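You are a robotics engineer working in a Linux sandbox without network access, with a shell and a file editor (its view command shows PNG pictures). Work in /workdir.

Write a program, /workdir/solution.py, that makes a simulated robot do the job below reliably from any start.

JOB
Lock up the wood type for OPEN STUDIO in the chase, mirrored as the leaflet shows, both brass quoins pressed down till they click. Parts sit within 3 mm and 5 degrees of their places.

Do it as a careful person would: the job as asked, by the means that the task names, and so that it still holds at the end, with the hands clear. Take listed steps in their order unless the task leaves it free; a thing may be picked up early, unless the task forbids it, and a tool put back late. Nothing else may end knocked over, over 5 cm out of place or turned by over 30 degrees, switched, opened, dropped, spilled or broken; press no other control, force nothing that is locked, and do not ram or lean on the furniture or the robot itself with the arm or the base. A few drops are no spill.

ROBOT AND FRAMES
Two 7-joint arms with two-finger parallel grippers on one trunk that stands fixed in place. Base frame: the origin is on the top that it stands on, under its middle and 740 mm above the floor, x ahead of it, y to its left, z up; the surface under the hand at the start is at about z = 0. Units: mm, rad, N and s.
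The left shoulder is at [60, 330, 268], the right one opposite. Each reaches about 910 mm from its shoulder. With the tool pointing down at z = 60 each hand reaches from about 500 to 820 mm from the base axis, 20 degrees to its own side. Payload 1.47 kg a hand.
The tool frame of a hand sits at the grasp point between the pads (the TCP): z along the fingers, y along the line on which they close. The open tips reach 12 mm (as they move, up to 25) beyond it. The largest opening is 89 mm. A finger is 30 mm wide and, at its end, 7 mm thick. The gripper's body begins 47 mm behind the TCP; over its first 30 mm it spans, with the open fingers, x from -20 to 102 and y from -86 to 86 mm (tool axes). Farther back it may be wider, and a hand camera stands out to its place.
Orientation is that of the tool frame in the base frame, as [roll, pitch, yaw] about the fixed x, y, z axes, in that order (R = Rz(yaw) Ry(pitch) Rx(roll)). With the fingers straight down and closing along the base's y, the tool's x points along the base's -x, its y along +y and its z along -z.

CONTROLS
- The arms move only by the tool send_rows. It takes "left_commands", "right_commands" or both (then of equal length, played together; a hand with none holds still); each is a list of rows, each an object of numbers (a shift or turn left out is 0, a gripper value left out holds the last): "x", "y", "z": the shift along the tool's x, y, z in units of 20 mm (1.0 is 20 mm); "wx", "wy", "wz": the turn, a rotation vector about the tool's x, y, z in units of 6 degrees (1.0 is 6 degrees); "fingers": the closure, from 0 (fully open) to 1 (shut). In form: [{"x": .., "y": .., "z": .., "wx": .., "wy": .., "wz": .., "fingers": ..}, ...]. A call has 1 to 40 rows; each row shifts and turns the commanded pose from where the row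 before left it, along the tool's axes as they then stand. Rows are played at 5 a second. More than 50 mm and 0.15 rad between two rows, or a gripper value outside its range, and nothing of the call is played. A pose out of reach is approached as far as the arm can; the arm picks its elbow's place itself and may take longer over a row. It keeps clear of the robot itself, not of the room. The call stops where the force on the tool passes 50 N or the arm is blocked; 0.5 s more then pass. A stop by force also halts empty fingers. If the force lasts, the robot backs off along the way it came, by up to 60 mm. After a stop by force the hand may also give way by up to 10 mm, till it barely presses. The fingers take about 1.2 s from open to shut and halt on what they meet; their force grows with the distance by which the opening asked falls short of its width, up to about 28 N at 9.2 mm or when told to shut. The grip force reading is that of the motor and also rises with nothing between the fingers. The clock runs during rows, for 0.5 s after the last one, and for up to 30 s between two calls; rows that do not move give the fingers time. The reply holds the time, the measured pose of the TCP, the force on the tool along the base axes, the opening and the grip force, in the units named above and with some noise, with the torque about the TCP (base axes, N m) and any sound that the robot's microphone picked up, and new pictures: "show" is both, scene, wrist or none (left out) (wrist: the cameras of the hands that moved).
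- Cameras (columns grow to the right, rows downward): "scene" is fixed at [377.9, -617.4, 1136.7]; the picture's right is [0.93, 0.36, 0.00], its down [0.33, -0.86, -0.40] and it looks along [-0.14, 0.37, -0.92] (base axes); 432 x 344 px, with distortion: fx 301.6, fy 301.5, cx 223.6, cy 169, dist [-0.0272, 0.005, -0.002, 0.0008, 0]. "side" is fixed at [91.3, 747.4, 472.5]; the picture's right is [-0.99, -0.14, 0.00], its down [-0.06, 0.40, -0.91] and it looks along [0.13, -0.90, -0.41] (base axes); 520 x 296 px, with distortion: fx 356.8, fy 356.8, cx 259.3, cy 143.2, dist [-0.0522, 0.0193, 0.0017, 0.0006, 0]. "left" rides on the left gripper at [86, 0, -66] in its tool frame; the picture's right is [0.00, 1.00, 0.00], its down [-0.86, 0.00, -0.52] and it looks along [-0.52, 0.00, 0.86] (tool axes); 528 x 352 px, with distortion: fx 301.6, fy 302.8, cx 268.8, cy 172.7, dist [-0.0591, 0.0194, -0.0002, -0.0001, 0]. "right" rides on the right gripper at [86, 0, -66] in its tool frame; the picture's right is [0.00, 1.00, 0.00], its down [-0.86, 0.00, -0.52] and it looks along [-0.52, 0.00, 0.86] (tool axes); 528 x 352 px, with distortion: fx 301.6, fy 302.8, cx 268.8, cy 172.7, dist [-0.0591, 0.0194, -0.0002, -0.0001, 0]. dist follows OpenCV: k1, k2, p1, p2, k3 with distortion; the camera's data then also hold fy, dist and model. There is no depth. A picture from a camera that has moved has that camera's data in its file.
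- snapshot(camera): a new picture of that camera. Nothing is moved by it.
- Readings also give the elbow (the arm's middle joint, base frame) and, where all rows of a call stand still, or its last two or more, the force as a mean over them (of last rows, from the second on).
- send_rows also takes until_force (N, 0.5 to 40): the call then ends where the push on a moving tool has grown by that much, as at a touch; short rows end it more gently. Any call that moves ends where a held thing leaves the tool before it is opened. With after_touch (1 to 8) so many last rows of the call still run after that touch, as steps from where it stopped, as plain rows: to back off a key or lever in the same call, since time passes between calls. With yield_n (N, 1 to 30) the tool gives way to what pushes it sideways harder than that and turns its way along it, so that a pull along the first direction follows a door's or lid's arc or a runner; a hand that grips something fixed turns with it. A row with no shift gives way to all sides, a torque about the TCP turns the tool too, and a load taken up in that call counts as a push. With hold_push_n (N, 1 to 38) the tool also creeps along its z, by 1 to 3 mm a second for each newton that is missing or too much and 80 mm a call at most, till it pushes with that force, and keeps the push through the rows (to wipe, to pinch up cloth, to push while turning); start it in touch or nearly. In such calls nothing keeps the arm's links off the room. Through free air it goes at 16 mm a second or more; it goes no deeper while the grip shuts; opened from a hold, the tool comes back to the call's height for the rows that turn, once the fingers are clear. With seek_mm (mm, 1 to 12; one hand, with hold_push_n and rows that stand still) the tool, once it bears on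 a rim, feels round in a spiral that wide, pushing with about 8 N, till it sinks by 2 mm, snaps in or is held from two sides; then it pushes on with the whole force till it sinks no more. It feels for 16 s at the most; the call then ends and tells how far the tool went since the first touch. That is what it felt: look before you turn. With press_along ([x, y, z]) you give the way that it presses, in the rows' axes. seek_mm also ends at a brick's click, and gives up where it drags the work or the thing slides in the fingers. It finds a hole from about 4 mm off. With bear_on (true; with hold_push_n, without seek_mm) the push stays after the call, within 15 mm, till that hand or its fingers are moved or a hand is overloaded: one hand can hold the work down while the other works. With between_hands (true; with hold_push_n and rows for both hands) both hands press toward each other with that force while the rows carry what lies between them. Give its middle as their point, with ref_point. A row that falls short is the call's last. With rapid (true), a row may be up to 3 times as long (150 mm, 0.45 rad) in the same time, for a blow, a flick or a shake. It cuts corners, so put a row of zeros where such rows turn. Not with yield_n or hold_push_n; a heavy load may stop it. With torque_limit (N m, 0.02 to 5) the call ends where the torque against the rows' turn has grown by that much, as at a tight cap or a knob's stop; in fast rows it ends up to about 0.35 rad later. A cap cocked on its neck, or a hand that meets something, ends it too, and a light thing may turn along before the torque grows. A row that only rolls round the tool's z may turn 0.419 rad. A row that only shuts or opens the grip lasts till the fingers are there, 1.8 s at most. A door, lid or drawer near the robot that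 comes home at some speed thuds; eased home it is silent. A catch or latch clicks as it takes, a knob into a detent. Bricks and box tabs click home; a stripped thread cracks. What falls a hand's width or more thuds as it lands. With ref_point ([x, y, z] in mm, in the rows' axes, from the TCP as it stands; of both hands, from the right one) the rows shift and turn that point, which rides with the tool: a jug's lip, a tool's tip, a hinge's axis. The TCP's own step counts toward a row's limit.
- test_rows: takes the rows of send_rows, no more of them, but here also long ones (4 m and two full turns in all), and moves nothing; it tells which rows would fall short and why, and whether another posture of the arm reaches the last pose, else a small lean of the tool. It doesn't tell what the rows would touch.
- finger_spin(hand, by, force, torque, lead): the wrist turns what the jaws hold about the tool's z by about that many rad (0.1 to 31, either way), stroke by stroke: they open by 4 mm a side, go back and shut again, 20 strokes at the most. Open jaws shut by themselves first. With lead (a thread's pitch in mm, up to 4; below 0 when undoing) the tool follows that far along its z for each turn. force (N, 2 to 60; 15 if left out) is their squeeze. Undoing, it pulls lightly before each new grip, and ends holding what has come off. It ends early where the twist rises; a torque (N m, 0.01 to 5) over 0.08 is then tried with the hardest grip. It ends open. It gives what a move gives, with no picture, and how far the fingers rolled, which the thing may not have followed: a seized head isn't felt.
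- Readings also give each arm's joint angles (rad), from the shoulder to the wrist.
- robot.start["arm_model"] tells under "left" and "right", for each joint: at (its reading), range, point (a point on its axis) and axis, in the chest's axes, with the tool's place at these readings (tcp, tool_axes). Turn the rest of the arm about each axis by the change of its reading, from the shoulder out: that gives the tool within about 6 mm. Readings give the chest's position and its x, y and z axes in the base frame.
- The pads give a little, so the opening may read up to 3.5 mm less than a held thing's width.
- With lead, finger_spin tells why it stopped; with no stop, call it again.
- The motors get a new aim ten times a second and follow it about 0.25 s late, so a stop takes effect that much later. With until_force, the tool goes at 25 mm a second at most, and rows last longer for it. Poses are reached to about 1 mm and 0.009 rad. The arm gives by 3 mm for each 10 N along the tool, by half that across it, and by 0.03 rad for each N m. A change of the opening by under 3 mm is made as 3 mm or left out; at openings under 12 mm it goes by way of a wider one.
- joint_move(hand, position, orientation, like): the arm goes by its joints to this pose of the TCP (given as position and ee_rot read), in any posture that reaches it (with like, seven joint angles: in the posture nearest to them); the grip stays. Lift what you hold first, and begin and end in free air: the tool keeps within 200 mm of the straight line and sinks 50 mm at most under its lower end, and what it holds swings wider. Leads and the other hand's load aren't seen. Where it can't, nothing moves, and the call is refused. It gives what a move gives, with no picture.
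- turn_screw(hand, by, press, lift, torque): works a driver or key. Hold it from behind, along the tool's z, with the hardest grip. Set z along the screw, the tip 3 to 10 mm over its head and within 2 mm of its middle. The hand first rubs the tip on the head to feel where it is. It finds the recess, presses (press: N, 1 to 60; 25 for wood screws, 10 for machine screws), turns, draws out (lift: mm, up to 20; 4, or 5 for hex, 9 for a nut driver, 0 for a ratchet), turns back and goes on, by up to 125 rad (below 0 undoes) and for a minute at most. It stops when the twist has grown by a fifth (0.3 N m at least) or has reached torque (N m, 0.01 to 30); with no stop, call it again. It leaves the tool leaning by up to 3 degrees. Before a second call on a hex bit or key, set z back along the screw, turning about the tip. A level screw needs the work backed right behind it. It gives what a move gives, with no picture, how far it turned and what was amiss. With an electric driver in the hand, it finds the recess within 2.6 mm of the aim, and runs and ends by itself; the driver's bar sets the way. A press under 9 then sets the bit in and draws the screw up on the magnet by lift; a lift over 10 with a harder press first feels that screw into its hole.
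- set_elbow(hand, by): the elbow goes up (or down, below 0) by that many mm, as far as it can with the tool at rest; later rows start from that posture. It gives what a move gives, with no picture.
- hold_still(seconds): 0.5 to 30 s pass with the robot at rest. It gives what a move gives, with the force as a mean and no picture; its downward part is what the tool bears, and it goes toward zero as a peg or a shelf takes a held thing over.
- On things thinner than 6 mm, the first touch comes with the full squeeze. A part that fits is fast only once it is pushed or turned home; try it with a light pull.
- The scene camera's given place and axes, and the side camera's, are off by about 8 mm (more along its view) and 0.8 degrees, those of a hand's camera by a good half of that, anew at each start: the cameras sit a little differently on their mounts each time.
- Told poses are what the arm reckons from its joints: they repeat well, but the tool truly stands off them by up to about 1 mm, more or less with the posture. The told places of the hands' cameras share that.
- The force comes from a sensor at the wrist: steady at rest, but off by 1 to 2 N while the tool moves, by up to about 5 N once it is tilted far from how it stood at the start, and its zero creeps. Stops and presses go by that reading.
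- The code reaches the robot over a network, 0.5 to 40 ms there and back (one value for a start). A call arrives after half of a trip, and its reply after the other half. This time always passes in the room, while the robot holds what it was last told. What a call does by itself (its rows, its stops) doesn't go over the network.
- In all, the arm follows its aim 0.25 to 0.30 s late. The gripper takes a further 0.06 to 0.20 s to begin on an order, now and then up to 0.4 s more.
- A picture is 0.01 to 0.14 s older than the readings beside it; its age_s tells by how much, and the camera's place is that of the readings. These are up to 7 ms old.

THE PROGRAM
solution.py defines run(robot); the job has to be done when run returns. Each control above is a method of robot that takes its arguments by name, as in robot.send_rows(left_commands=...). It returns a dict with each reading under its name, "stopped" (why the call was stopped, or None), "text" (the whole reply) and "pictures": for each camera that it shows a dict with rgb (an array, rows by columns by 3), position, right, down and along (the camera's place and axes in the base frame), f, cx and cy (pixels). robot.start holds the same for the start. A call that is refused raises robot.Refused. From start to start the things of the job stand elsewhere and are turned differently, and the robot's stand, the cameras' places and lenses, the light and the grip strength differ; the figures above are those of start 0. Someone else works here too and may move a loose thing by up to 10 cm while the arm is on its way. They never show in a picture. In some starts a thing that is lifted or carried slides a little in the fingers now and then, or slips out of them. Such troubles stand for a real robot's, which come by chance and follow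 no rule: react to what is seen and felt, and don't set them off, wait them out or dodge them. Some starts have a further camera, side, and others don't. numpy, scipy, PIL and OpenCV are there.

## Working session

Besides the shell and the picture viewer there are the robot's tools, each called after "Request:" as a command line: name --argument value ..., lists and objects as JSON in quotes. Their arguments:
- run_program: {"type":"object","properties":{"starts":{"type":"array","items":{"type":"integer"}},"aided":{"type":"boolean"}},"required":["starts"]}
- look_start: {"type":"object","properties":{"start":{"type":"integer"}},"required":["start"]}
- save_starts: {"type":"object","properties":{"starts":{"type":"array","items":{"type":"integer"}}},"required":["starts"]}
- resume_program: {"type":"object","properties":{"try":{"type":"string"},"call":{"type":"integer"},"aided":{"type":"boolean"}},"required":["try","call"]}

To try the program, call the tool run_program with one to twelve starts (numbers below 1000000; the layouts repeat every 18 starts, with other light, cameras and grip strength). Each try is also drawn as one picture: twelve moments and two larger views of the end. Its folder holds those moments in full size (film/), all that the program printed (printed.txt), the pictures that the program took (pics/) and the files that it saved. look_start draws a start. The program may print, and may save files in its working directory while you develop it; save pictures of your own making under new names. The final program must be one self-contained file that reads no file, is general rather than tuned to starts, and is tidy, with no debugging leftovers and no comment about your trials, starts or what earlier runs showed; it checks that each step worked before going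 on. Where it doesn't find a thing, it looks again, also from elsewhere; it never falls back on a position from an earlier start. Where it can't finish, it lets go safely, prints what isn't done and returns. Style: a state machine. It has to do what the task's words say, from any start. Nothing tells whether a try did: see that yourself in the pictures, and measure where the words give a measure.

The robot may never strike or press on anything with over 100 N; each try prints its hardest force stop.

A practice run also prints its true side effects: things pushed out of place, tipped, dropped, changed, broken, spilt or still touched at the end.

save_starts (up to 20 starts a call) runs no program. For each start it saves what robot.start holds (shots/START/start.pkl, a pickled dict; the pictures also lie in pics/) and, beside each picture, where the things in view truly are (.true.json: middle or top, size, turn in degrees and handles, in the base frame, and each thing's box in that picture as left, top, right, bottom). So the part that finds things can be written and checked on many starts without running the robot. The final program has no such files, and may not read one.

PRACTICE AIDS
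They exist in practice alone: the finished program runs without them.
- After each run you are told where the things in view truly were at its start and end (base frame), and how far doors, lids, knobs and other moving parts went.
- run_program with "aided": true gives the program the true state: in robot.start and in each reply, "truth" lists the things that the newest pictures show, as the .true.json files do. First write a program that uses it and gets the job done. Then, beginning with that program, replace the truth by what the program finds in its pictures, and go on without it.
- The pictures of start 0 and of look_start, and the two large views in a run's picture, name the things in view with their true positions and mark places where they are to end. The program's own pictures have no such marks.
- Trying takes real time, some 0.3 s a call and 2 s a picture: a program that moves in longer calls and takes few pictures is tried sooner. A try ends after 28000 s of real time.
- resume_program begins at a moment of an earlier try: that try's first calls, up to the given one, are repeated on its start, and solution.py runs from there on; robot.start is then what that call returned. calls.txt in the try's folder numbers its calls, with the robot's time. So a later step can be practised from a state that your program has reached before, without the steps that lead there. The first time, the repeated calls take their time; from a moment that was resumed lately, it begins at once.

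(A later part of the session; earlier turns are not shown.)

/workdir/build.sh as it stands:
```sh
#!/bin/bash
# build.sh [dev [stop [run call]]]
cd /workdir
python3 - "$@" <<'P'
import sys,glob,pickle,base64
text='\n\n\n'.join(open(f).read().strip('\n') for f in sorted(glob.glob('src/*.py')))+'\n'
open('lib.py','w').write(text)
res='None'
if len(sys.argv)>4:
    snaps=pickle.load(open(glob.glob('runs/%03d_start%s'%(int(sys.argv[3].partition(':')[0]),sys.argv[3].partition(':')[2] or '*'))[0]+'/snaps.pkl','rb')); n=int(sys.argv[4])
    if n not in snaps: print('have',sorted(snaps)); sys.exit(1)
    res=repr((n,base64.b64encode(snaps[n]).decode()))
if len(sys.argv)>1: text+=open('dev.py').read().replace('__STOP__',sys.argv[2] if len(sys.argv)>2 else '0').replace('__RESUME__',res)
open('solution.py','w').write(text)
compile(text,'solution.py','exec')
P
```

```bash
cd /workdir && cat src/c_vision.py src/d_finding.py
```

```text
# ------------------------------------------------------------------------------------ pictures

def ramp(value, low, high):
    return np.clip((value - low) / (high - low), 0, 1)


class View:
    """A picture, the pose of its camera, and the boxes that stand in its way."""

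    def __init__(self, picture, pose=None, screens=()):
        axes = np.array([picture['right'], picture['down'], picture['along']], float).T
        self.pose = frame(Rotation.from_matrix(axes).as_matrix(), picture['position']) if pose is None else pose
        self.screens = list(screens)
        self.focal = np.array([picture['f'], picture.get('fy', picture['f'])], float)
        self.centre = np.array([picture['cx'], picture['cy']], float)
        self.lens = np.array(picture.get('dist', np.zeros(5)), float)
        self.rgb = cv2.GaussianBlur(np.asarray(picture['rgb'], np.float32), (0, 0), 0.7)
        self.size = np.array(self.rgb.shape[1::-1])
        chroma = -np.diff(np.log(self.rgb + 8), axis=2)
        grey = (np.abs(chroma.sum(2)) < 0.22) & (self.rgb[..., 1] > 45)
        self.chroma = chroma - (np.median(chroma[grey], 0) if grey.any() else 0)
        self.red = ramp(self.chroma[..., 0] - self.chroma[..., 1], 0.25, 0.4)
        self.warm = ramp(self.chroma.sum(2), 0.1, 0.3) * (1 - self.red)

    @property
    def eye(self):
        return self.pose[:3, 3]

    def grain(self, point):
        """The size of a pixel at that point."""
        return np.linalg.norm(point - self.eye, axis=-1) / self.focal[0]

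    def project(self, points):
        local = (points - self.eye) @ self.pose[:3, :3]
        flat = np.clip(local[..., :2] / np.maximum(local[..., 2:], 1.0), -3, 3)
        x, y = flat[..., 0], flat[..., 1]
        k1, k2, p1, p2, k3 = self.lens
        r2 = np.minimum(x * x + y * y, 2.0)
        radial = 1 + r2 * (k1 + r2 * (k2 + r2 * k3))
        bent = np.stack([x * radial + 2 * p1 * x * y + p2 * (r2 + 2 * x * x),
                         y * radial + 2 * p2 * x * y + p1 * (r2 + 2 * y * y)], -1)
        return np.where(local[..., 2:] > 1.0, bent * self.focal + self.centre, -1e3)

    def rays(self, pixels):
        matrix = np.array([[self.focal[0], 0, self.centre[0]], [0, self.focal[1], self.centre[1]], [0, 0, 1]])
        flat = cv2.undistortPoints(np.array(pixels, float).reshape(-1, 1, 2), matrix, self.lens).reshape(-1, 2)
        return np.c_[flat, np.ones(len(flat))] @ self.pose[:3, :3].T

    def at_height(self, pixels, height):
        rays = self.rays(pixels)
        return self.eye + rays * ((height - self.eye[2]) / np.minimum(rays[:, 2], -1e-3))[:, None]

    def inside(self, pixels, border=3):
        return ((pixels > border) & (pixels < self.size - 1 - border)).all(-1)

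    def shows(self, points, screens=(), border=3):
        seen = self.inside(self.project(points), border)
        for screen in itertools.chain(self.screens, screens):
            seen &= ~screen.hides(points, self.eye)
        return seen

    def sample(self, pixels, image=None):
        pixels = pixels.astype(np.float32)
        return cv2.remap(self.rgb if image is None else image, pixels[..., 0], pixels[..., 1],
                         cv2.INTER_LINEAR, borderMode=cv2.BORDER_REPLICATE)

    def paint(self, image, rings, value, origin=0.0, scale=1):
        """Fills rings of 3-D points into an image that begins at the pixel `origin`."""
        cv2.fillPoly(image, [np.int32(16 * ((self.project(ring) - origin + 0.5) * scale - 0.5)) for ring in rings],
                     value, shift=4)

    def paint_box(self, image, box, origin=0.0):
        points = box.surface(25) if box.half.max() > 100 else box.corners()
        points = points[(points - self.eye) @ self.pose[:3, 2] > 5]
        if len(points) > 2:
            hull = cv2.convexHull(np.float32(self.project(points)), returnPoints=False)
            self.paint(image, [points[hull[:, 0]]], 1, origin)

    def covered(self, boxes, border=0):
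        """The pixels that the boxes and the view's own screens take up."""
        mask = np.zeros(self.size[::-1], np.uint8)
        for box in itertools.chain(self.screens, boxes):
            self.paint_box(mask, box)
        return cv2.dilate(mask, np.ones((2 * border + 1,) * 2, np.uint8)) > 0

    def visible_edges(self, edges, screens=()):
        """The edges in sight, and which of them are outlines rather than creases."""
        toward = unit(self.eye - edges.point)
        first, second = (edges.first * toward).sum(1), (edges.second * toward).sum(1)
        outline = (first > 0) != (second > 0)
        keep = outline | (edges.crease & (np.minimum(first, second) > 0.12))
        keep[keep] = self.shows(edges.point[keep], screens)
        return edges.only(keep), outline[keep]

    def find_edges(self, edges, outline, reach):
        """For each edge point: its pixel, outward normal, the offset to the best edge found, and its strength."""
        pixel = self.project(edges.point)
        along = unit(self.project(edges.point + 0.5 * edges.tangent) - pixel)
        normal = along[:, ::-1] * (1, -1)
        outward = self.project(edges.point + unit(edges.first + edges.second)) - pixel
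        normal *= np.where((normal * outward).sum(1) < 0, -1, 1)[:, None]
        steps = np.arange(-np.ceil(2 * reach) - 2, np.ceil(2 * reach) + 2.1, 0.5)
        line = pixel[:, None] + steps[:, None] * normal[:, None]
        profile = sum(self.sample(line + k * along[:, None]) for k in (-0.8, 0, 0.8)) / 3
        change = profile[:, 4:-2] - profile[:, 2:-4]
        inner, outer = profile[:, :-6], profile[:, 6:]
        grey = change.mean(2, keepdims=True)
        slope = np.sqrt(grey[..., 0] ** 2 + 3 * ((change - grey) ** 2).sum(2))
        level = 25 + 0.5 * (inner + outer).mean(2)
        sense = (np.log((inner + 8) / (outer + 8)) @ POLARITY[edges.style].transpose(0, 2, 1)).max(2)
        gate = np.where(outline[:, None], np.clip(0.45 + 7 * sense, 0.1, 1), 0.8)
        strength = gate * np.tanh(np.maximum(slope - 1.2, 0) / level / 0.09)
        offsets = steps[3:-3]
        peak = (slope >= np.roll(slope, 1, 1)) & (slope > np.roll(slope, -1, 1))
        peak[:, [0, -1]] = False
        best = np.argmax(peak * strength * np.exp(-0.5 * (offsets / reach) ** 2), 1)
        row = np.arange(len(best))
        before, at, after = (slope[row, best + k] for k in (-1, 0, 1))
        fine = np.clip(0.25 * (after - before) / np.maximum(2 * at - before - after, 1e-3), -0.3, 0.3)
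        return pixel, normal, offsets[best] + fine, (peak * strength)[row, best]


FLAT = np.array([30, 30, 1e-3, 1e-5, 1e-5, 0.5])
LOOSE = np.array([30, 30, 8, 0.01, 0.01, 0.5])
FREE = np.array([30, 30, 30, 0.5, 0.5, 0.5])
SAGGING = np.array([0.1, 0.7, 3, 0.01, 0.1, 0.01])
SLIDING = np.array([3, 0.7, 3, 0.01, 0.1, 0.01])


def fit_pose(views, edges, pose, spread, reaches=(3, 2, 1.5, 1, 1), screens=(), axes=np.eye(4), sieve=None):
    """Moves a model onto the edges in the pictures.

    `spread` says how far it may shift and turn (rad) along the given axes. Returns the pose, the
    share of its edges that the pictures bear out, and how many edge points were in sight.
    """
    pivot = frame(axes[:3, :3], apply(pose, edges.point.mean(0)))
    start, total, support, count = inverse(pivot) @ pose, np.zeros(6), 0.0, 0
    for reach in reaches:
        placed = edges.placed(pose)
        rows, offsets, strengths, weights = [], [], [], []
        for view in views:
            seen, outline = view.visible_edges(placed.only(sieve(pose, view.eye)) if sieve else placed, screens)
            if not len(outline):
                continue
            pixel, normal, offset, strength = view.find_edges(seen, outline, reach)
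            pull = np.stack([((view.project(seen.point + 0.2 * axis) - pixel) * normal).sum(1) / 0.2
                             for axis in pivot[:3, :3].T], 1)
            lever = (seen.point - pivot[:3, 3]) @ pivot[:3, :3] - total[:3]
            rows.append(np.c_[pull, np.cross(lever, pull)])
            offsets.append(offset)
            strengths.append(strength)
            weights.append(np.where(outline, 1.0, 0.5))
        count = sum(map(len, offsets))
        if count < 8:
            return pose, 0.0, count
        rows, offsets, strengths, weights = map(np.concatenate, (rows, offsets, strengths, weights))
        step = np.zeros(6)
        for scale in (reach, 0.6 * reach, 0.4 * reach, 0.4 * reach):
            weight = weights * strengths / (1 + ((offsets - rows @ step) / scale) ** 2) / 0.8 ** 2
            step = np.linalg.solve(rows.T @ (rows * weight[:, None]) + np.diag(spread ** -2.0),
                                   rows.T @ (weight * offsets) - total / spread ** 2)
        total += step
        pose = pivot @ twist(total) @ start
        support = np.average(strengths * np.exp(-0.5 * ((offsets - rows @ step) / 0.8) ** 2), weights=weights)
    return pose, support, count

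# ------------------------------------------------------------------------------------ finding things

TABLE = Box.between((-30, -870, -40), (770, 870, 0))
SURE, LIKELY, UNLIKE = 0.8, 0.7, 0.5    # scores of a match
HUES = dict(dark=(10, 34), wood=(37, 56), brass=(44, 90))


@dataclass(eq=False)
class Part:
    """A part as last seen. `score` says how well it matched, `grain` is that picture's mm per pixel."""
    kind: Kind
    pose: np.ndarray
    score: float = 0.0
    grain: float = 9.0
    whole: bool = False     # none of it was hidden

    @property
    def doubt(self):
        """How easily it may have been taken for another part."""
        return self.grain + 2 * (not self.whole)

    @property
    def middle(self):
        return self.pose[:3, 3]

    @property
    def box(self):
        return self.kind.box.placed(self.pose)

    @property
    def body(self):
        return self.kind.body.placed(self.pose)


def window_round(view, box, border):
    """The first pixel and the one past the last of the picture's piece that holds the box."""
    pixels = view.project(box.corners())
    return (np.clip(np.int32(pixels.min(0)) - border, 0, view.size),
            np.clip(np.int32(pixels.max(0)) + border + 1, 0, view.size))


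def drawing(view, kind, pose, low, high):
    """The part drawn into a piece of the picture: a layer each for ground, letter face, letter flanks and sides."""
    eye = apply(inverse(pose), view.eye)
    faces = [face for face in kind.faces if np.cross(face[1] - face[0], face[2] - face[1]) @ (eye - face[0]) > 0]
    labels = np.zeros(3 * (high - low)[::-1], np.uint8)
    for label, face in enumerate(faces, 3):
        view.paint(labels, [apply(pose, face)], label, low, 3)
    body, facing = labels > 0, eye[2] > kind.size[2] / 2
    for depth in np.linspace(RELIEF, 0, 4) if kind.glyph else ():
        rings = [apply(pose, np.c_[ring, np.full(len(ring), kind.size[2] / 2 - depth)]) for ring in kind.glyph]
        relief = np.zeros_like(labels)
        view.paint(relief, rings, 1, low, 3)
        labels[(relief > 0) & (facing | ~body)] = 1 if facing and depth == 0 else 2
    return np.stack([cv2.resize(np.uint8(labels == label) * 255, tuple(high - low), interpolation=cv2.INTER_AREA)
                     for label in range(3 + len(faces))], -1) / np.float32(255)


def likeness(view, kind, pose, screens=()):
    """How much of the picture round this pose the part's faces explain, each with one colour, from 0 to 1."""
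    low, high = window_round(view, kind.box.placed(pose), 5)
    if (high - low < 12).any():
        return 0.0
    layers = drawing(view, kind, pose, low, high)
    outline = layers[..., 0] < 0.5
    use = cv2.dilate(np.uint8(outline), np.ones((9, 9))) > 0
    core = apply(pose, kind.core)
    for screen in itertools.chain(view.screens, screens):
        mask = np.zeros(use.shape, np.uint8)
        view.paint_box(mask, screen, low)
        if mask.any():
            use &= (cv2.dilate(mask, np.ones((3, 3))) == 0) | (outline & ~screen.hides(core, view.eye).any())
    if (use & outline).sum() < 60:
        return 0.0
    window = np.s_[low[1]:high[1], low[0]:high[0]]
    rgb, chromas = view.rgb[window][use], view.chroma[window][use]
    lengthwise = np.argwhere(use)[:, ::-1] @ np.diff(view.project(apply(pose, [-Y, Y])), axis=0)[0]
    shading = np.vander((lengthwise - lengthwise.mean()) / (lengthwise.std() + 1e-6), 3 if kind.size[1] > 100 else 1)
    # A plain part among neighbours has little ground round it to stand out from: grey makes up for that.
    lacking = 0 if kind.glyph else max(0, int(0.3 * use.sum()) - (use & ~outline).sum())
    total = unexplained = 0.0
    for blur, seen, weight in (1.0, rgb.mean(1, keepdims=True), 0), (1.4, 1.5 * np.diff(rgb, axis=1), lacking):
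        drawn = cv2.GaussianBlur(layers, (0, 0), blur)[use]
        basis = (drawn[:, :, None] * shading[:, None]).reshape(len(drawn), -1)
        total += (seen.mean(0) ** 2).sum() * weight / (1 + weight / len(seen))
        seen = seen - shading @ np.linalg.lstsq(shading, seen, rcond=None)[0]
        colours = np.linalg.solve(basis.T @ basis + 0.05 * np.eye(basis.shape[1]), basis.T @ seen)
        unexplained += ((seen - basis @ colours) ** 2).sum()
        total += (seen ** 2).sum() + 9 * len(seen)
    matter = drawn[:, 3:].sum(1) ** 4
    chroma = matter @ chromas / max(matter.sum(), 1e-6)
    least, most = HUES[kind.stuff]
    off_hue = max(least - heading(chroma), heading(chroma) - most)
    fitting = ramp(chroma.sum(), 0.08, 0.2) * (1 - 0.4 * ramp(off_hue, 0, 10))
    if kind.glyph and drawn[:, 1].max() > 0.7:
        ink = drawn[:, 1] ** 4 @ chromas / (drawn[:, 1] ** 4).sum()
        fitting *= 0.6 + 0.4 * ramp(ink[0] - chroma[0] if kind.name == 'star' else (chroma - ink).sum(), 0, 0.08)
    return fitting * (1 - unexplained / total)


def in_sight(view, kind, pose, screens, rim):
    """The share of a part's top, widened by a rim, that the picture shows."""
    up = np.abs(pose[2, :3]) == np.abs(pose[2, :3]).max()
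    top = Box(pose @ shift(*up * np.sign(pose[2, :3]) * kind.size / 2), ~up * (kind.size / 2 + rim))
    return view.shows(top.surface(7), screens).mean()


def match(views, kind, pose, spread, reaches, screens=(), axes=np.eye(4)):
    """Fits a part to the pictures from a pose near the true one."""
    pose, support, count = fit_pose(views, kind.edges, pose, spread, reaches, screens, axes, kind.unhidden)
    look = np.mean([likeness(view, kind, pose, screens) for view in views])
    return Part(kind, pose, 0.7 * look + 0.3 * support if count >= 20 else 0.0,
                min(view.grain(pose[:3, 3]) for view in views),
                any(in_sight(view, kind, pose, screens, 4) > 0.97 for view in views))


def match_held(view, tool, load, behind):
    """Finds a part in the jaws, which let it slide along the pads and turn about the closing line."""
    kind, open_view = load.kind, copy.copy(view)
    open_view.screens = []
    low, high = window_round(view, Box(tool @ shift(*load.middle), kind.extent(load.pose) / 2 + (14, 0, 12)), 3)
    window = np.s_[low[1]:high[1], low[0]:high[0]]
    reward = np.where(open_view.covered(behind, 2)[window], 0.3, 1.0)
    # The hand's shadow and the glare on brass leave little colour.
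    tinge = view.warm[window] if kind.glyph else ramp(view.chroma[window].sum(2), 0, 0.16) * (1 - view.red[window])

    def evidence(pose, warm=None):
        """How far the colours within the part's outline speak for it; at best, if none are given."""
        layers = drawing(view, kind, pose, low, high)
        matter, letter = layers[..., 3:].sum(2), layers[..., 1:3].sum(2)
        if warm is None:
            return (reward * matter + 0.4 * letter).sum() + 1
        stain = warm * (kind.name != 'star')
        return (matter * (reward * warm - (1 - warm)) + letter * (0.4 - 1.4 * stain)).sum()

    def fit(change, spread, reaches):
        pose, support, count = fit_pose([open_view], kind.edges, tool @ change @ load.pose, spread, reaches,
                                        axes=tool, sieve=kind.unhidden)
        share = evidence(pose, tinge) / max(expected, evidence(pose))
        pose = inverse(tool) @ pose
        doubt = np.abs(pose - load.pose)[:3, 3] @ (0.02, 0, 0.005) + 0.004 * angle_between(pose, load.pose)
        return Part(kind, pose, 0.7 * share + 0.3 * support - doubt if count >= 20 else 0.0, view.grain(tool[:3, 3]))

    expected = evidence(tool @ load.pose)
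    best = fit(np.eye(4), SAGGING, (3, 2, 1.5, 1, 1))
    for x, z, angle in itertools.product((0, 5, -5), (0, 4, 8), (0, 12, -12, 28, -28)):
        if best.score < SURE:
            other = fit(shift(x, 0, z) @ turn(Y, angle), SLIDING if x else SAGGING, (6, 4, 3, 2, 1.5, 1))
            best = max(best, other, key=lambda part: part.score)
    return best


def footprints(view, ground, ignored, screens, step=1.5):
    """Rectangles (pose, width, length) of the wood or brass things that stand on a level, and if each is seen whole."""
    rim = view.at_height(rectangle(0, 0, *view.size), ground)[:, :2]
    low = np.maximum(np.maximum(rim.min(0), view.eye[:2] - 500), TABLE.corners().min(0)[:2])
    high = np.minimum(np.minimum(rim.max(0), view.eye[:2] + 500), TABLE.corners().max(0)[:2])
    if (high - low < 20).any():
        return []
    grid = np.stack(np.meshgrid(*(np.arange(a, b, step) for a, b in zip(low, high)), [ground]), -1)[:, :, 0]
    warm = np.float32(view.warm * ~ignored)
    blind = np.float32(view.covered(screens))
    disc = cv2.getStructuringElement(cv2.MORPH_ELLIPSE, (7, 7))
    standing, unseen = np.ones(grid.shape[:2], np.uint8), np.zeros(grid.shape[:2], np.uint8)
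    for height in (1, 8, 15):
        pixels = view.project(grid + height * Z)
        out = ~view.inside(pixels, 1) | (view.sample(pixels, blind) > 0.5)
        standing &= cv2.morphologyEx(np.uint8((view.sample(pixels, warm) > 0.4) & ~out), cv2.MORPH_CLOSE, disc)
        unseen |= out
    unseen = cv2.dilate(unseen, disc)
    count, labels, stats, _ = cv2.connectedComponentsWithStats(standing)
    found = []
    for label in np.flatnonzero(stats[1:, cv2.CC_STAT_AREA] * step ** 2 > 170) + 1:
        cells = labels == label
        centre, (width, length), angle = cv2.minAreaRect(np.float32(grid[cells][:, :2]))
        if width > length:
            width, length, angle = length, width, angle + 90
        halo = 4 * view.grain(np.array([*centre, ground])) - step
        found.append((shift(*centre, ground) @ turn(Z, angle), width - halo, length - halo, not unseen[cells].any()))
    return found


def identify(view, footprint, width, length, fallen=(), screens=()):
    """The parts that could stand on this footprint, the best match first. Kinds in `fallen` may lie any way up."""
    reach = max(2.5, 4 / view.grain(footprint[:3, 3]))
    options = []
    for kind in KINDS:
        for rest in kind.rests if kind in fallen else kind.rests[:1 if kind.glyph else 2]:
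            tried = []
            for yaw in (0, 90, 180, 270):
                lie = turn(Z, yaw) @ rest
                across, along, height = kind.extent(lie)
                if abs(width - across) < 10 and abs(length - along) < 12 and \
                        all(angle_between(kind.nearest_alike(lie, other), other) > 1 for other in tried):
                    tried.append(lie)
                    options.append(match([view], kind, footprint @ shift(z=height / 2) @ lie, FLAT,
                                         (reach, 2, 1.2), screens))
    return sorted(options, key=lambda part: -part.score)


def find_chase(views):
    """The chase's rough pose from its red head bar, or None."""
    best, pose = 0.0, None
    for view in views:
        count, labels, stats, _ = cv2.connectedComponentsWithStats(np.uint8((view.red > 0.9) & (view.rgb[..., 0] > 70)))
        for label in np.flatnonzero(stats[1:, cv2.CC_STAT_AREA] > 40) + 1:
            points = view.at_height(np.argwhere(labels == label)[:, ::-1], STONE_HEIGHT + WALL_HEIGHT)
            centre, (width, length), angle = cv2.minAreaRect(np.float32(points[:, :2]))
            if width > length:
                width, length, angle = length, width, angle + 90
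            if abs(length - WIDTH) > 25 or not 8 < width < 40 or TABLE.gap(np.array([*centre, 0])) > 0:
                continue
            for yaw in (angle + 90, angle - 90):
                guess = shift(*centre, STONE_HEIGHT) @ turn(Z, yaw) @ shift(WIDTH / 2, -WALL / 2)
                guess, support, seen = fit_pose([view], CHASE_EDGES, guess, LOOSE, (5, 4, 3, 2, 1.5, 1))
                worth = (support - 0.35) * seen / np.linalg.norm(view.eye - guess[:3, 3])
                if worth > best:
                    best, pose = worth, shift(*guess[:2, 3], STONE_HEIGHT) @ turn(Z, heading(guess[:2, 0]))
    return pose


def find_leaflet(views, chase):
    """The pose of the leaflet that stands beyond the chase's head, or None."""
    edges = SHEET_EDGES.only(SHEET_EDGES.first[:, 2] > 0.1)
    inner, outer = (edges.point[::2] + k * edges.second[::2] for k in (-5, 9))
    ahead = chase @ shift(-WIDTH / 2, 0, -STONE_HEIGHT) @ turn(Z, 90)
    grid = np.stack(np.meshgrid(np.arange(50, 260, 7), np.arange(-200, 200, 7), [0]), -1).reshape(-1, 1, 3)
    lights = [np.where(view.covered([STONE.placed(chase)], 2), np.nan, np.log(cv2.blur(view.rgb[..., 2], (3, 3)) + 8))
              for view in views]
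    best, pose = -np.inf, None
    for yaw in range(-20, 21, 2):
        total = 0
        for view, light in zip(views, lights):
            a, b = (view.project(apply(ahead, grid + apply(turn(Z, yaw), ring))) for ring in (inner, outer))
            contrast = np.nan_to_num(np.clip(view.sample(a, light) - view.sample(b, light), -0.3, 0.3) - 0.1)
            total = total + (contrast * view.inside(a) * view.inside(b)).sum(1)
        if total.max() > best:
            best, pose = total.max(), ahead @ shift(*grid[total.argmax(), 0]) @ turn(Z, yaw)
    return fit_pose(views, SHEET_EDGES, pose, FLAT, (6, 4, 3, 3))[0] if best > 2 else None


def calibrate(shots, chase):
    """A hand camera's pose on its tool and the chase's pose, from (view, tool pose) pairs that show the chase."""
    sightings = []
    for view, tool in shots:
        guess = find_chase([view])
        guess = chase if guess is None else guess
        walls = [box.placed(guess) for box in WALLS + LUGS]
        pose = fit_pose([view], CHASE_EDGES, guess, LOOSE, (6, 4, 3, 2))[0]
        for reaches in (3, 2, 1.5), (1.5, 1, 1):
            pose, support, count = fit_pose([view], CHASE_EDGES, pose, FREE, reaches, walls)
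            walls = [box.placed(pose) for box in WALLS + LUGS]
        edges, outline = view.visible_edges(CHASE_EDGES.placed(pose), walls)
        pixel, normal, offset, strength = view.find_edges(edges, outline, 1.5)
        good = (strength > 0.4) & (np.abs(offset) < 1.2)
        if support > 0.5 and good.sum() > 80:
            sightings.append((view, tool, apply(inverse(pose), edges.point[good]), normal[good],
                              (pixel + normal * offset[:, None])[good]))
    if len(sightings) < 3:
        return None

    def unpack(x):
        return CAMERA @ twist(x[:6]), chase @ twist([x[6], x[7], 0, 0, 0, x[8]])

    def misfit(x):
        mount, pose = unpack(x)
        slack = x[9:].reshape(-1, 3)
        errors = [x[:3] / 8, x[3:6] / 0.015, x[9:] / 0.25]
        for (view, tool, points, normal, pixel), own in zip(sightings, slack):
            view.pose = moved(tool, own) @ mount
            errors.append(((view.project(apply(pose, points)) - pixel) * normal).sum(1) / 0.7)
        return np.concatenate(errors)

    return unpack(least_squares(misfit, np.zeros(9 + 3 * len(sightings)), loss='soft_l1', x_scale='jac').x)
```

```bash
cd /workdir && cat dev.py; ./build.sh dev 0; tail -5 solution.py
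```

```text
# ================================================================== development hooks
import pickle, time, traceback, copy
np.set_printoptions(precision=1, suppress=True, linewidth=200)
STOP_AFTER = __STOP__
MOST_TROUBLES = 12
def true_kind(name):
    if name.startswith('letter'): return BLOCKS[name.split()[1].upper()]
    return {'star block':BLOCKS['star'],'thin reglet':REGLET,'long spacing bar':LONG_BAR,'short spacing bar':SHORT_BAR,'short quoin':SHORT_QUOIN,'long quoin':LONG_QUOIN}.get(name)
class Spy:
    def __init__(s, robot):
        s.r, s.start, s.Refused, s.n, s.clock, s.pics = robot, robot.start, robot.Refused, 0, 0, 0
    def __getattr__(s, name):
        def call(**kw):
            s.n += 1
            out = getattr(s.r, name)(**kw)
            s.clock = out.get('clock', s.clock); s.pics += len(out.get('pictures') or {})
            if name == 'test_rows':
                if 'fall short' in out['text']: print(f'    #{s.n} test:', out['text'][:260])
                return out
            odd = {k: v for k, v in out.items() if k not in s.start and k not in ('truth', 'taken') and 'mean force' not in k and 'joints allow' not in k and 'stopped in' not in k and 'stops so far' not in k}
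            h = next((k[:-9] for k in kw if k.endswith('_commands')), kw.get('hand'))
            if out.get('stopped') or odd or name in ('joint_move', 'set_elbow'):
                print(f'    #{s.n} {name} {h} t={s.clock:.1f} at {out.get(f"{h}_position")} F {out.get(f"{h}_contact_force")} w {out.get(f"{h}_width")}', (out.get('stopped') or '').replace('the force on the tool changed by as much as was asked','TOUCH').split('; the commanded')[0][:200], odd or '', np.degrees(out[f'{h}_joint angles']).round() if name != 'send_rows' else '')
            return out
        return call
def _wrap_state(name):
    f = getattr(Job, name)
    def g(self):
        t = time.process_time()
        print(f'#{self.robot.n} t={self.robot.clock:.0f} {name.upper()} {self.slot.kind.name if self.slot else ""} [{self.hand.name}]') if name != 'choose' else None
        if name == 'choose' and STOP_AFTER and self.bench.slots[STOP_AFTER - 1].part and self.way_home(self.bench.slots[STOP_AFTER - 1]) is None: return State.DONE
        if name == 'choose': snap(self)
        out = f(self)
        if name == 'calibrate':
            print('  chase', apply(self.bench.chase, CHASE_MIDDLE), round(heading(self.bench.chase[:2, 1]), 2), 'leaflet', self.bench.leaflet[:2, 3], round(heading(self.bench.leaflet[:2, 0]), 1))
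            for h in self.hands: print('  mount', (inverse(CAMERA) @ h.mount)[:3, 3], np.degrees(rotation_between(CAMERA, h.mount)), 'offset', h.offset)
        if name in ('calibrate', 'search'):
            print('  loose', ' '.join(f'{p.kind.name}({p.middle[0]:.0f},{p.middle[1]:.0f}):{p.score:.2f}' for p in self.bench.loose), 'leads', [np.int32(l[:2]).tolist() for l in self.bench.leads])
        if name == 'approach' and self.grasp:
            p, g_ = self.part, self.grasp
            print(f'  {p.kind.name} at {p.middle} up {p.pose[2,:3]} score {p.score:.2f} {g_.hand.name} w{g_.width} o{g_.opening} lean {np.degrees(np.arccos(-(p.pose@g_.pose)[2,2])):.0f} rest {g_.rest is not None} q {g_.hand.joints.round()} -> {out.name}')
        if name in ('push_home', 'press', 'inspect'):
            print('  forme', ' '.join(f'{s.kind.name}({e[0]:.1f},{e[1]:.1f},{a:.1f}|{s.part.score:.2f})' for s in self.bench.slots[:None] if s.part and (name == 'inspect' or s in self.bench.slots[max(0, self.bench.slots.index(self.slot) - 2):]) for e, a in [self.bench.error(s)]), 'off', self.hand.offset)
        if time.process_time() - t > 6: print(f'  cpu {time.process_time() - t:.1f}')
        return out
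    setattr(Job, name, g)
for _s in State:
    if _s is not State.DONE: _wrap_state(_s.name.lower())
_measure = Job.measure_load
def _m(self, hand, view):
    before = hand.load.pose
    _measure(self, hand, view)
    LOG[-1]['measured'] = hand.load.pose
    print(f'  in hand {hand.load.kind.name} moved {(hand.load.pose - before)[:3, 3]} turned {np.degrees(Rotation.from_matrix(hand.load.pose[:3,:3] @ before[:3,:3].T).as_rotvec())} score {hand.load.score:.2f} w {hand.width}')
Job.measure_load = _m
LOG = []
_picture = Hand.picture
def _p(self):
    view = _picture(self)
    b = JOB.bench
    LOG.append(dict(n=self.robot.n, hand=self.name, pose=view.pose, tool=self.pose, width=self.width, load=self.load and (self.load.kind.name, self.load.pose), chase=b.chase, leaflet=b.leaflet,
                    loose=[(p.kind.name, p.pose, p.score, p.grain) for p in b.loose], slots=[s.part and (s.part.pose, s.part.score, s.part.grain) for s in b.slots], fallen=[k.name for k in b.fallen], seen=b.seen.copy(), joints=self.joints, truth=self.reply.get('truth')))
    return view
Hand.picture = _p
import builtins
_OUT = []
def print(*a, **k):
    _OUT.append(' '.join(map(str, a)))
_follow = Hand.follow
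TRACE = []
def _f(self, path, opening=None, **o):
    a = self.told
    ok = _follow(self, path, opening, **o)
    TRACE.append((self.robot.n, self.name, len(path), opening, o, a, moved(path[-1], -self.offset), self.told, ok, self.reply[f'{self.name}_contact_force'], self.width, self.reply['text'] if ('sound' in self.reply['text'] or 'click' in self.reply['text'] or 'thud' in self.reply['text'] or not ok) else ''))
    return ok
Hand.follow = _f
import io, base64
class _P(pickle.Pickler):
    def persistent_id(s, o): return ('kind', o.name) if isinstance(o, Kind) else ('robot',) if isinstance(o, Spy) else None
class _U(pickle.Unpickler):
    def persistent_load(s, i): return {k.name: k for k in KINDS}[i[1]] if i[0] == 'kind' else s.spy
    def find_class(s, m, n): return globals()[n] if n in ('Job', 'Hand', 'Bench', 'Planner', 'Part', 'Slot', 'Box', 'Column', 'Grasp') else super().find_class(m, n)
SNAPS = {}
RESUME = __RESUME__
def snap(job):
    import sys, types
    m = sys.modules.setdefault(Job.__module__, types.ModuleType(Job.__module__))
    for c in (Job, Hand, Bench, Planner, Part, Slot, Box, Column, Grasp): setattr(m, c.__name__, c)
    keep = [h.reply for h in job.hands]
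    for h in job.hands: h.reply = {k: v for k, v in h.reply.items() if k not in ('pictures', 'truth')}
    f = io.BytesIO(); _P(f).dump(job); SNAPS[job.robot.n] = f.getvalue()
    for h, r in zip(job.hands, keep): h.reply = r
def run(robot):
    global JOB
    t = time.time(); spy = Spy(robot)
    if RESUME:
        u = _U(io.BytesIO(base64.b64decode(RESUME[1]))); u.spy = spy; JOB = u.load(); spy.n = RESUME[0]; JOB.troubles = 0
        Job.locate = lambda self: State.CHOOSE
    else: JOB = Job(spy)
    try: JOB.run()
    except Exception: print(traceback.format_exc())
    pickle.dump(LOG, open('log.pkl', 'wb')); pickle.dump(TRACE, open('trace.pkl', 'wb')); pickle.dump(SNAPS, open('snaps.pkl', 'wb'))
    open('out.txt', 'w').write('\n'.join(_OUT) + '\n')
    for l in [l for l in _OUT if l[:1] not in '# '][:14]: builtins.print(l[:160])
    builtins.print(f'END calls {spy.n} pics {spy.pics} clock {spy.clock:.0f} wall {time.time() - t:.0f} cpu {time.process_time():.0f} troubles {JOB.troubles}')
    except Exception: print(traceback.format_exc())
    pickle.dump(LOG, open('log.pkl', 'wb')); pickle.dump(TRACE, open('trace.pkl', 'wb')); pickle.dump(SNAPS, open('snaps.pkl', 'wb'))
    open('out.txt', 'w').write('\n'.join(_OUT) + '\n')
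    for l in [l for l in _OUT if l[:1] not in '# '][:14]: builtins.print(l[:160])
    builtins.print(f'END calls {spy.n} pics {spy.pics} clock {spy.clock:.0f} wall {time.time() - t:.0f} cpu {time.process_time():.0f} troubles {JOB.troubles}')
```

Request:
run_program --starts '[42]'

```text
start 42: the program ran to its end; ended at 1074 s after 563 calls; force stops 0; side effects: none; picture: runs/022_start42/film.png
truly, at the start (base frame, mm): star block middle [191.0, 372.0, 12.0], turned 82.0 degrees; letter o block middle [164.0, -214.0, 12.0], turned -107.0 degrees; letter p block middle [204.0, 436.0, 12.0], turned -83.0 degrees; letter e block middle [280.0, -238.0, 12.0], turned 126.0 degrees; letter n block middle [295.0, 370.0, 12.0], turned -82.0 degrees; star block middle [392.0, -178.0, 12.0], turned 95.0 degrees; letter s block middle [142.0, 138.0, 12.0], turned -45.0 degrees; letter t block middle [298.0, 631.0, 12.0], turned 20.0 degrees; letter u block middle [271.0, -23.0, 12.0], turned -57.0 degrees; letter d block middle [122.0, 207.0, 12.0], turned -86.0 degrees; letter i block middle [348.0, 7.0, 12.0], turned -97.0 degrees; letter o block middle [558.0, 511.0, 12.0], turned 67.0 degrees; thin reglet middle [395.0, 586.0, 6.0], turned -60.0 degrees; long spacing bar middle [105.0, -86.0, 9.0], turned 172.0 degrees; short spacing bar middle [431.0, 429.0, 9.0], turned 107.0 degrees; short quoin middle [331.0, -138.0, 8.0], turned 94.0 degrees
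truly, at the end (base frame, mm): star block middle [369.0, 94.0, 32.0], turned 90.0 degrees; letter o block middle [306.0, 226.0, 32.0], turned -90.0 degrees; letter p block middle [369.0, 149.0, 32.0], turned -90.0 degrees; letter e block middle [369.0, 175.0, 32.0], turned -90.0 degrees; letter n block middle [369.0, 203.0, 32.0], turned -90.0 degrees; star block middle [369.0, 230.0, 32.0], turned 90.0 degrees; letter s block middle [306.0, 98.0, 32.0], turned -90.0 degrees; letter t block middle [306.0, 125.0, 32.0], turned -90.0 degrees; letter u block middle [306.0, 153.0, 32.0], turned -90.0 degrees; letter d block middle [306.0, 183.0, 32.0], turned -90.0 degrees; letter i block middle [306.0, 204.0, 32.0], turned -90.0 degrees; letter o block middle [369.0, 120.0, 32.0], turned 90.0 degrees; thin reglet middle [337.0, 162.0, 29.0], turned 90.0 degrees; long spacing bar middle [272.0, 163.0, 29.0], turned 90.0 degrees; short spacing bar middle [338.0, 250.0, 29.0], turned 180.0 degrees; short quoin middle [338.0, 268.0, 31.0], turned -90.0 degrees
END calls 563 pics 81 clock 1074 wall 539 cpu 71 troubles 0
```

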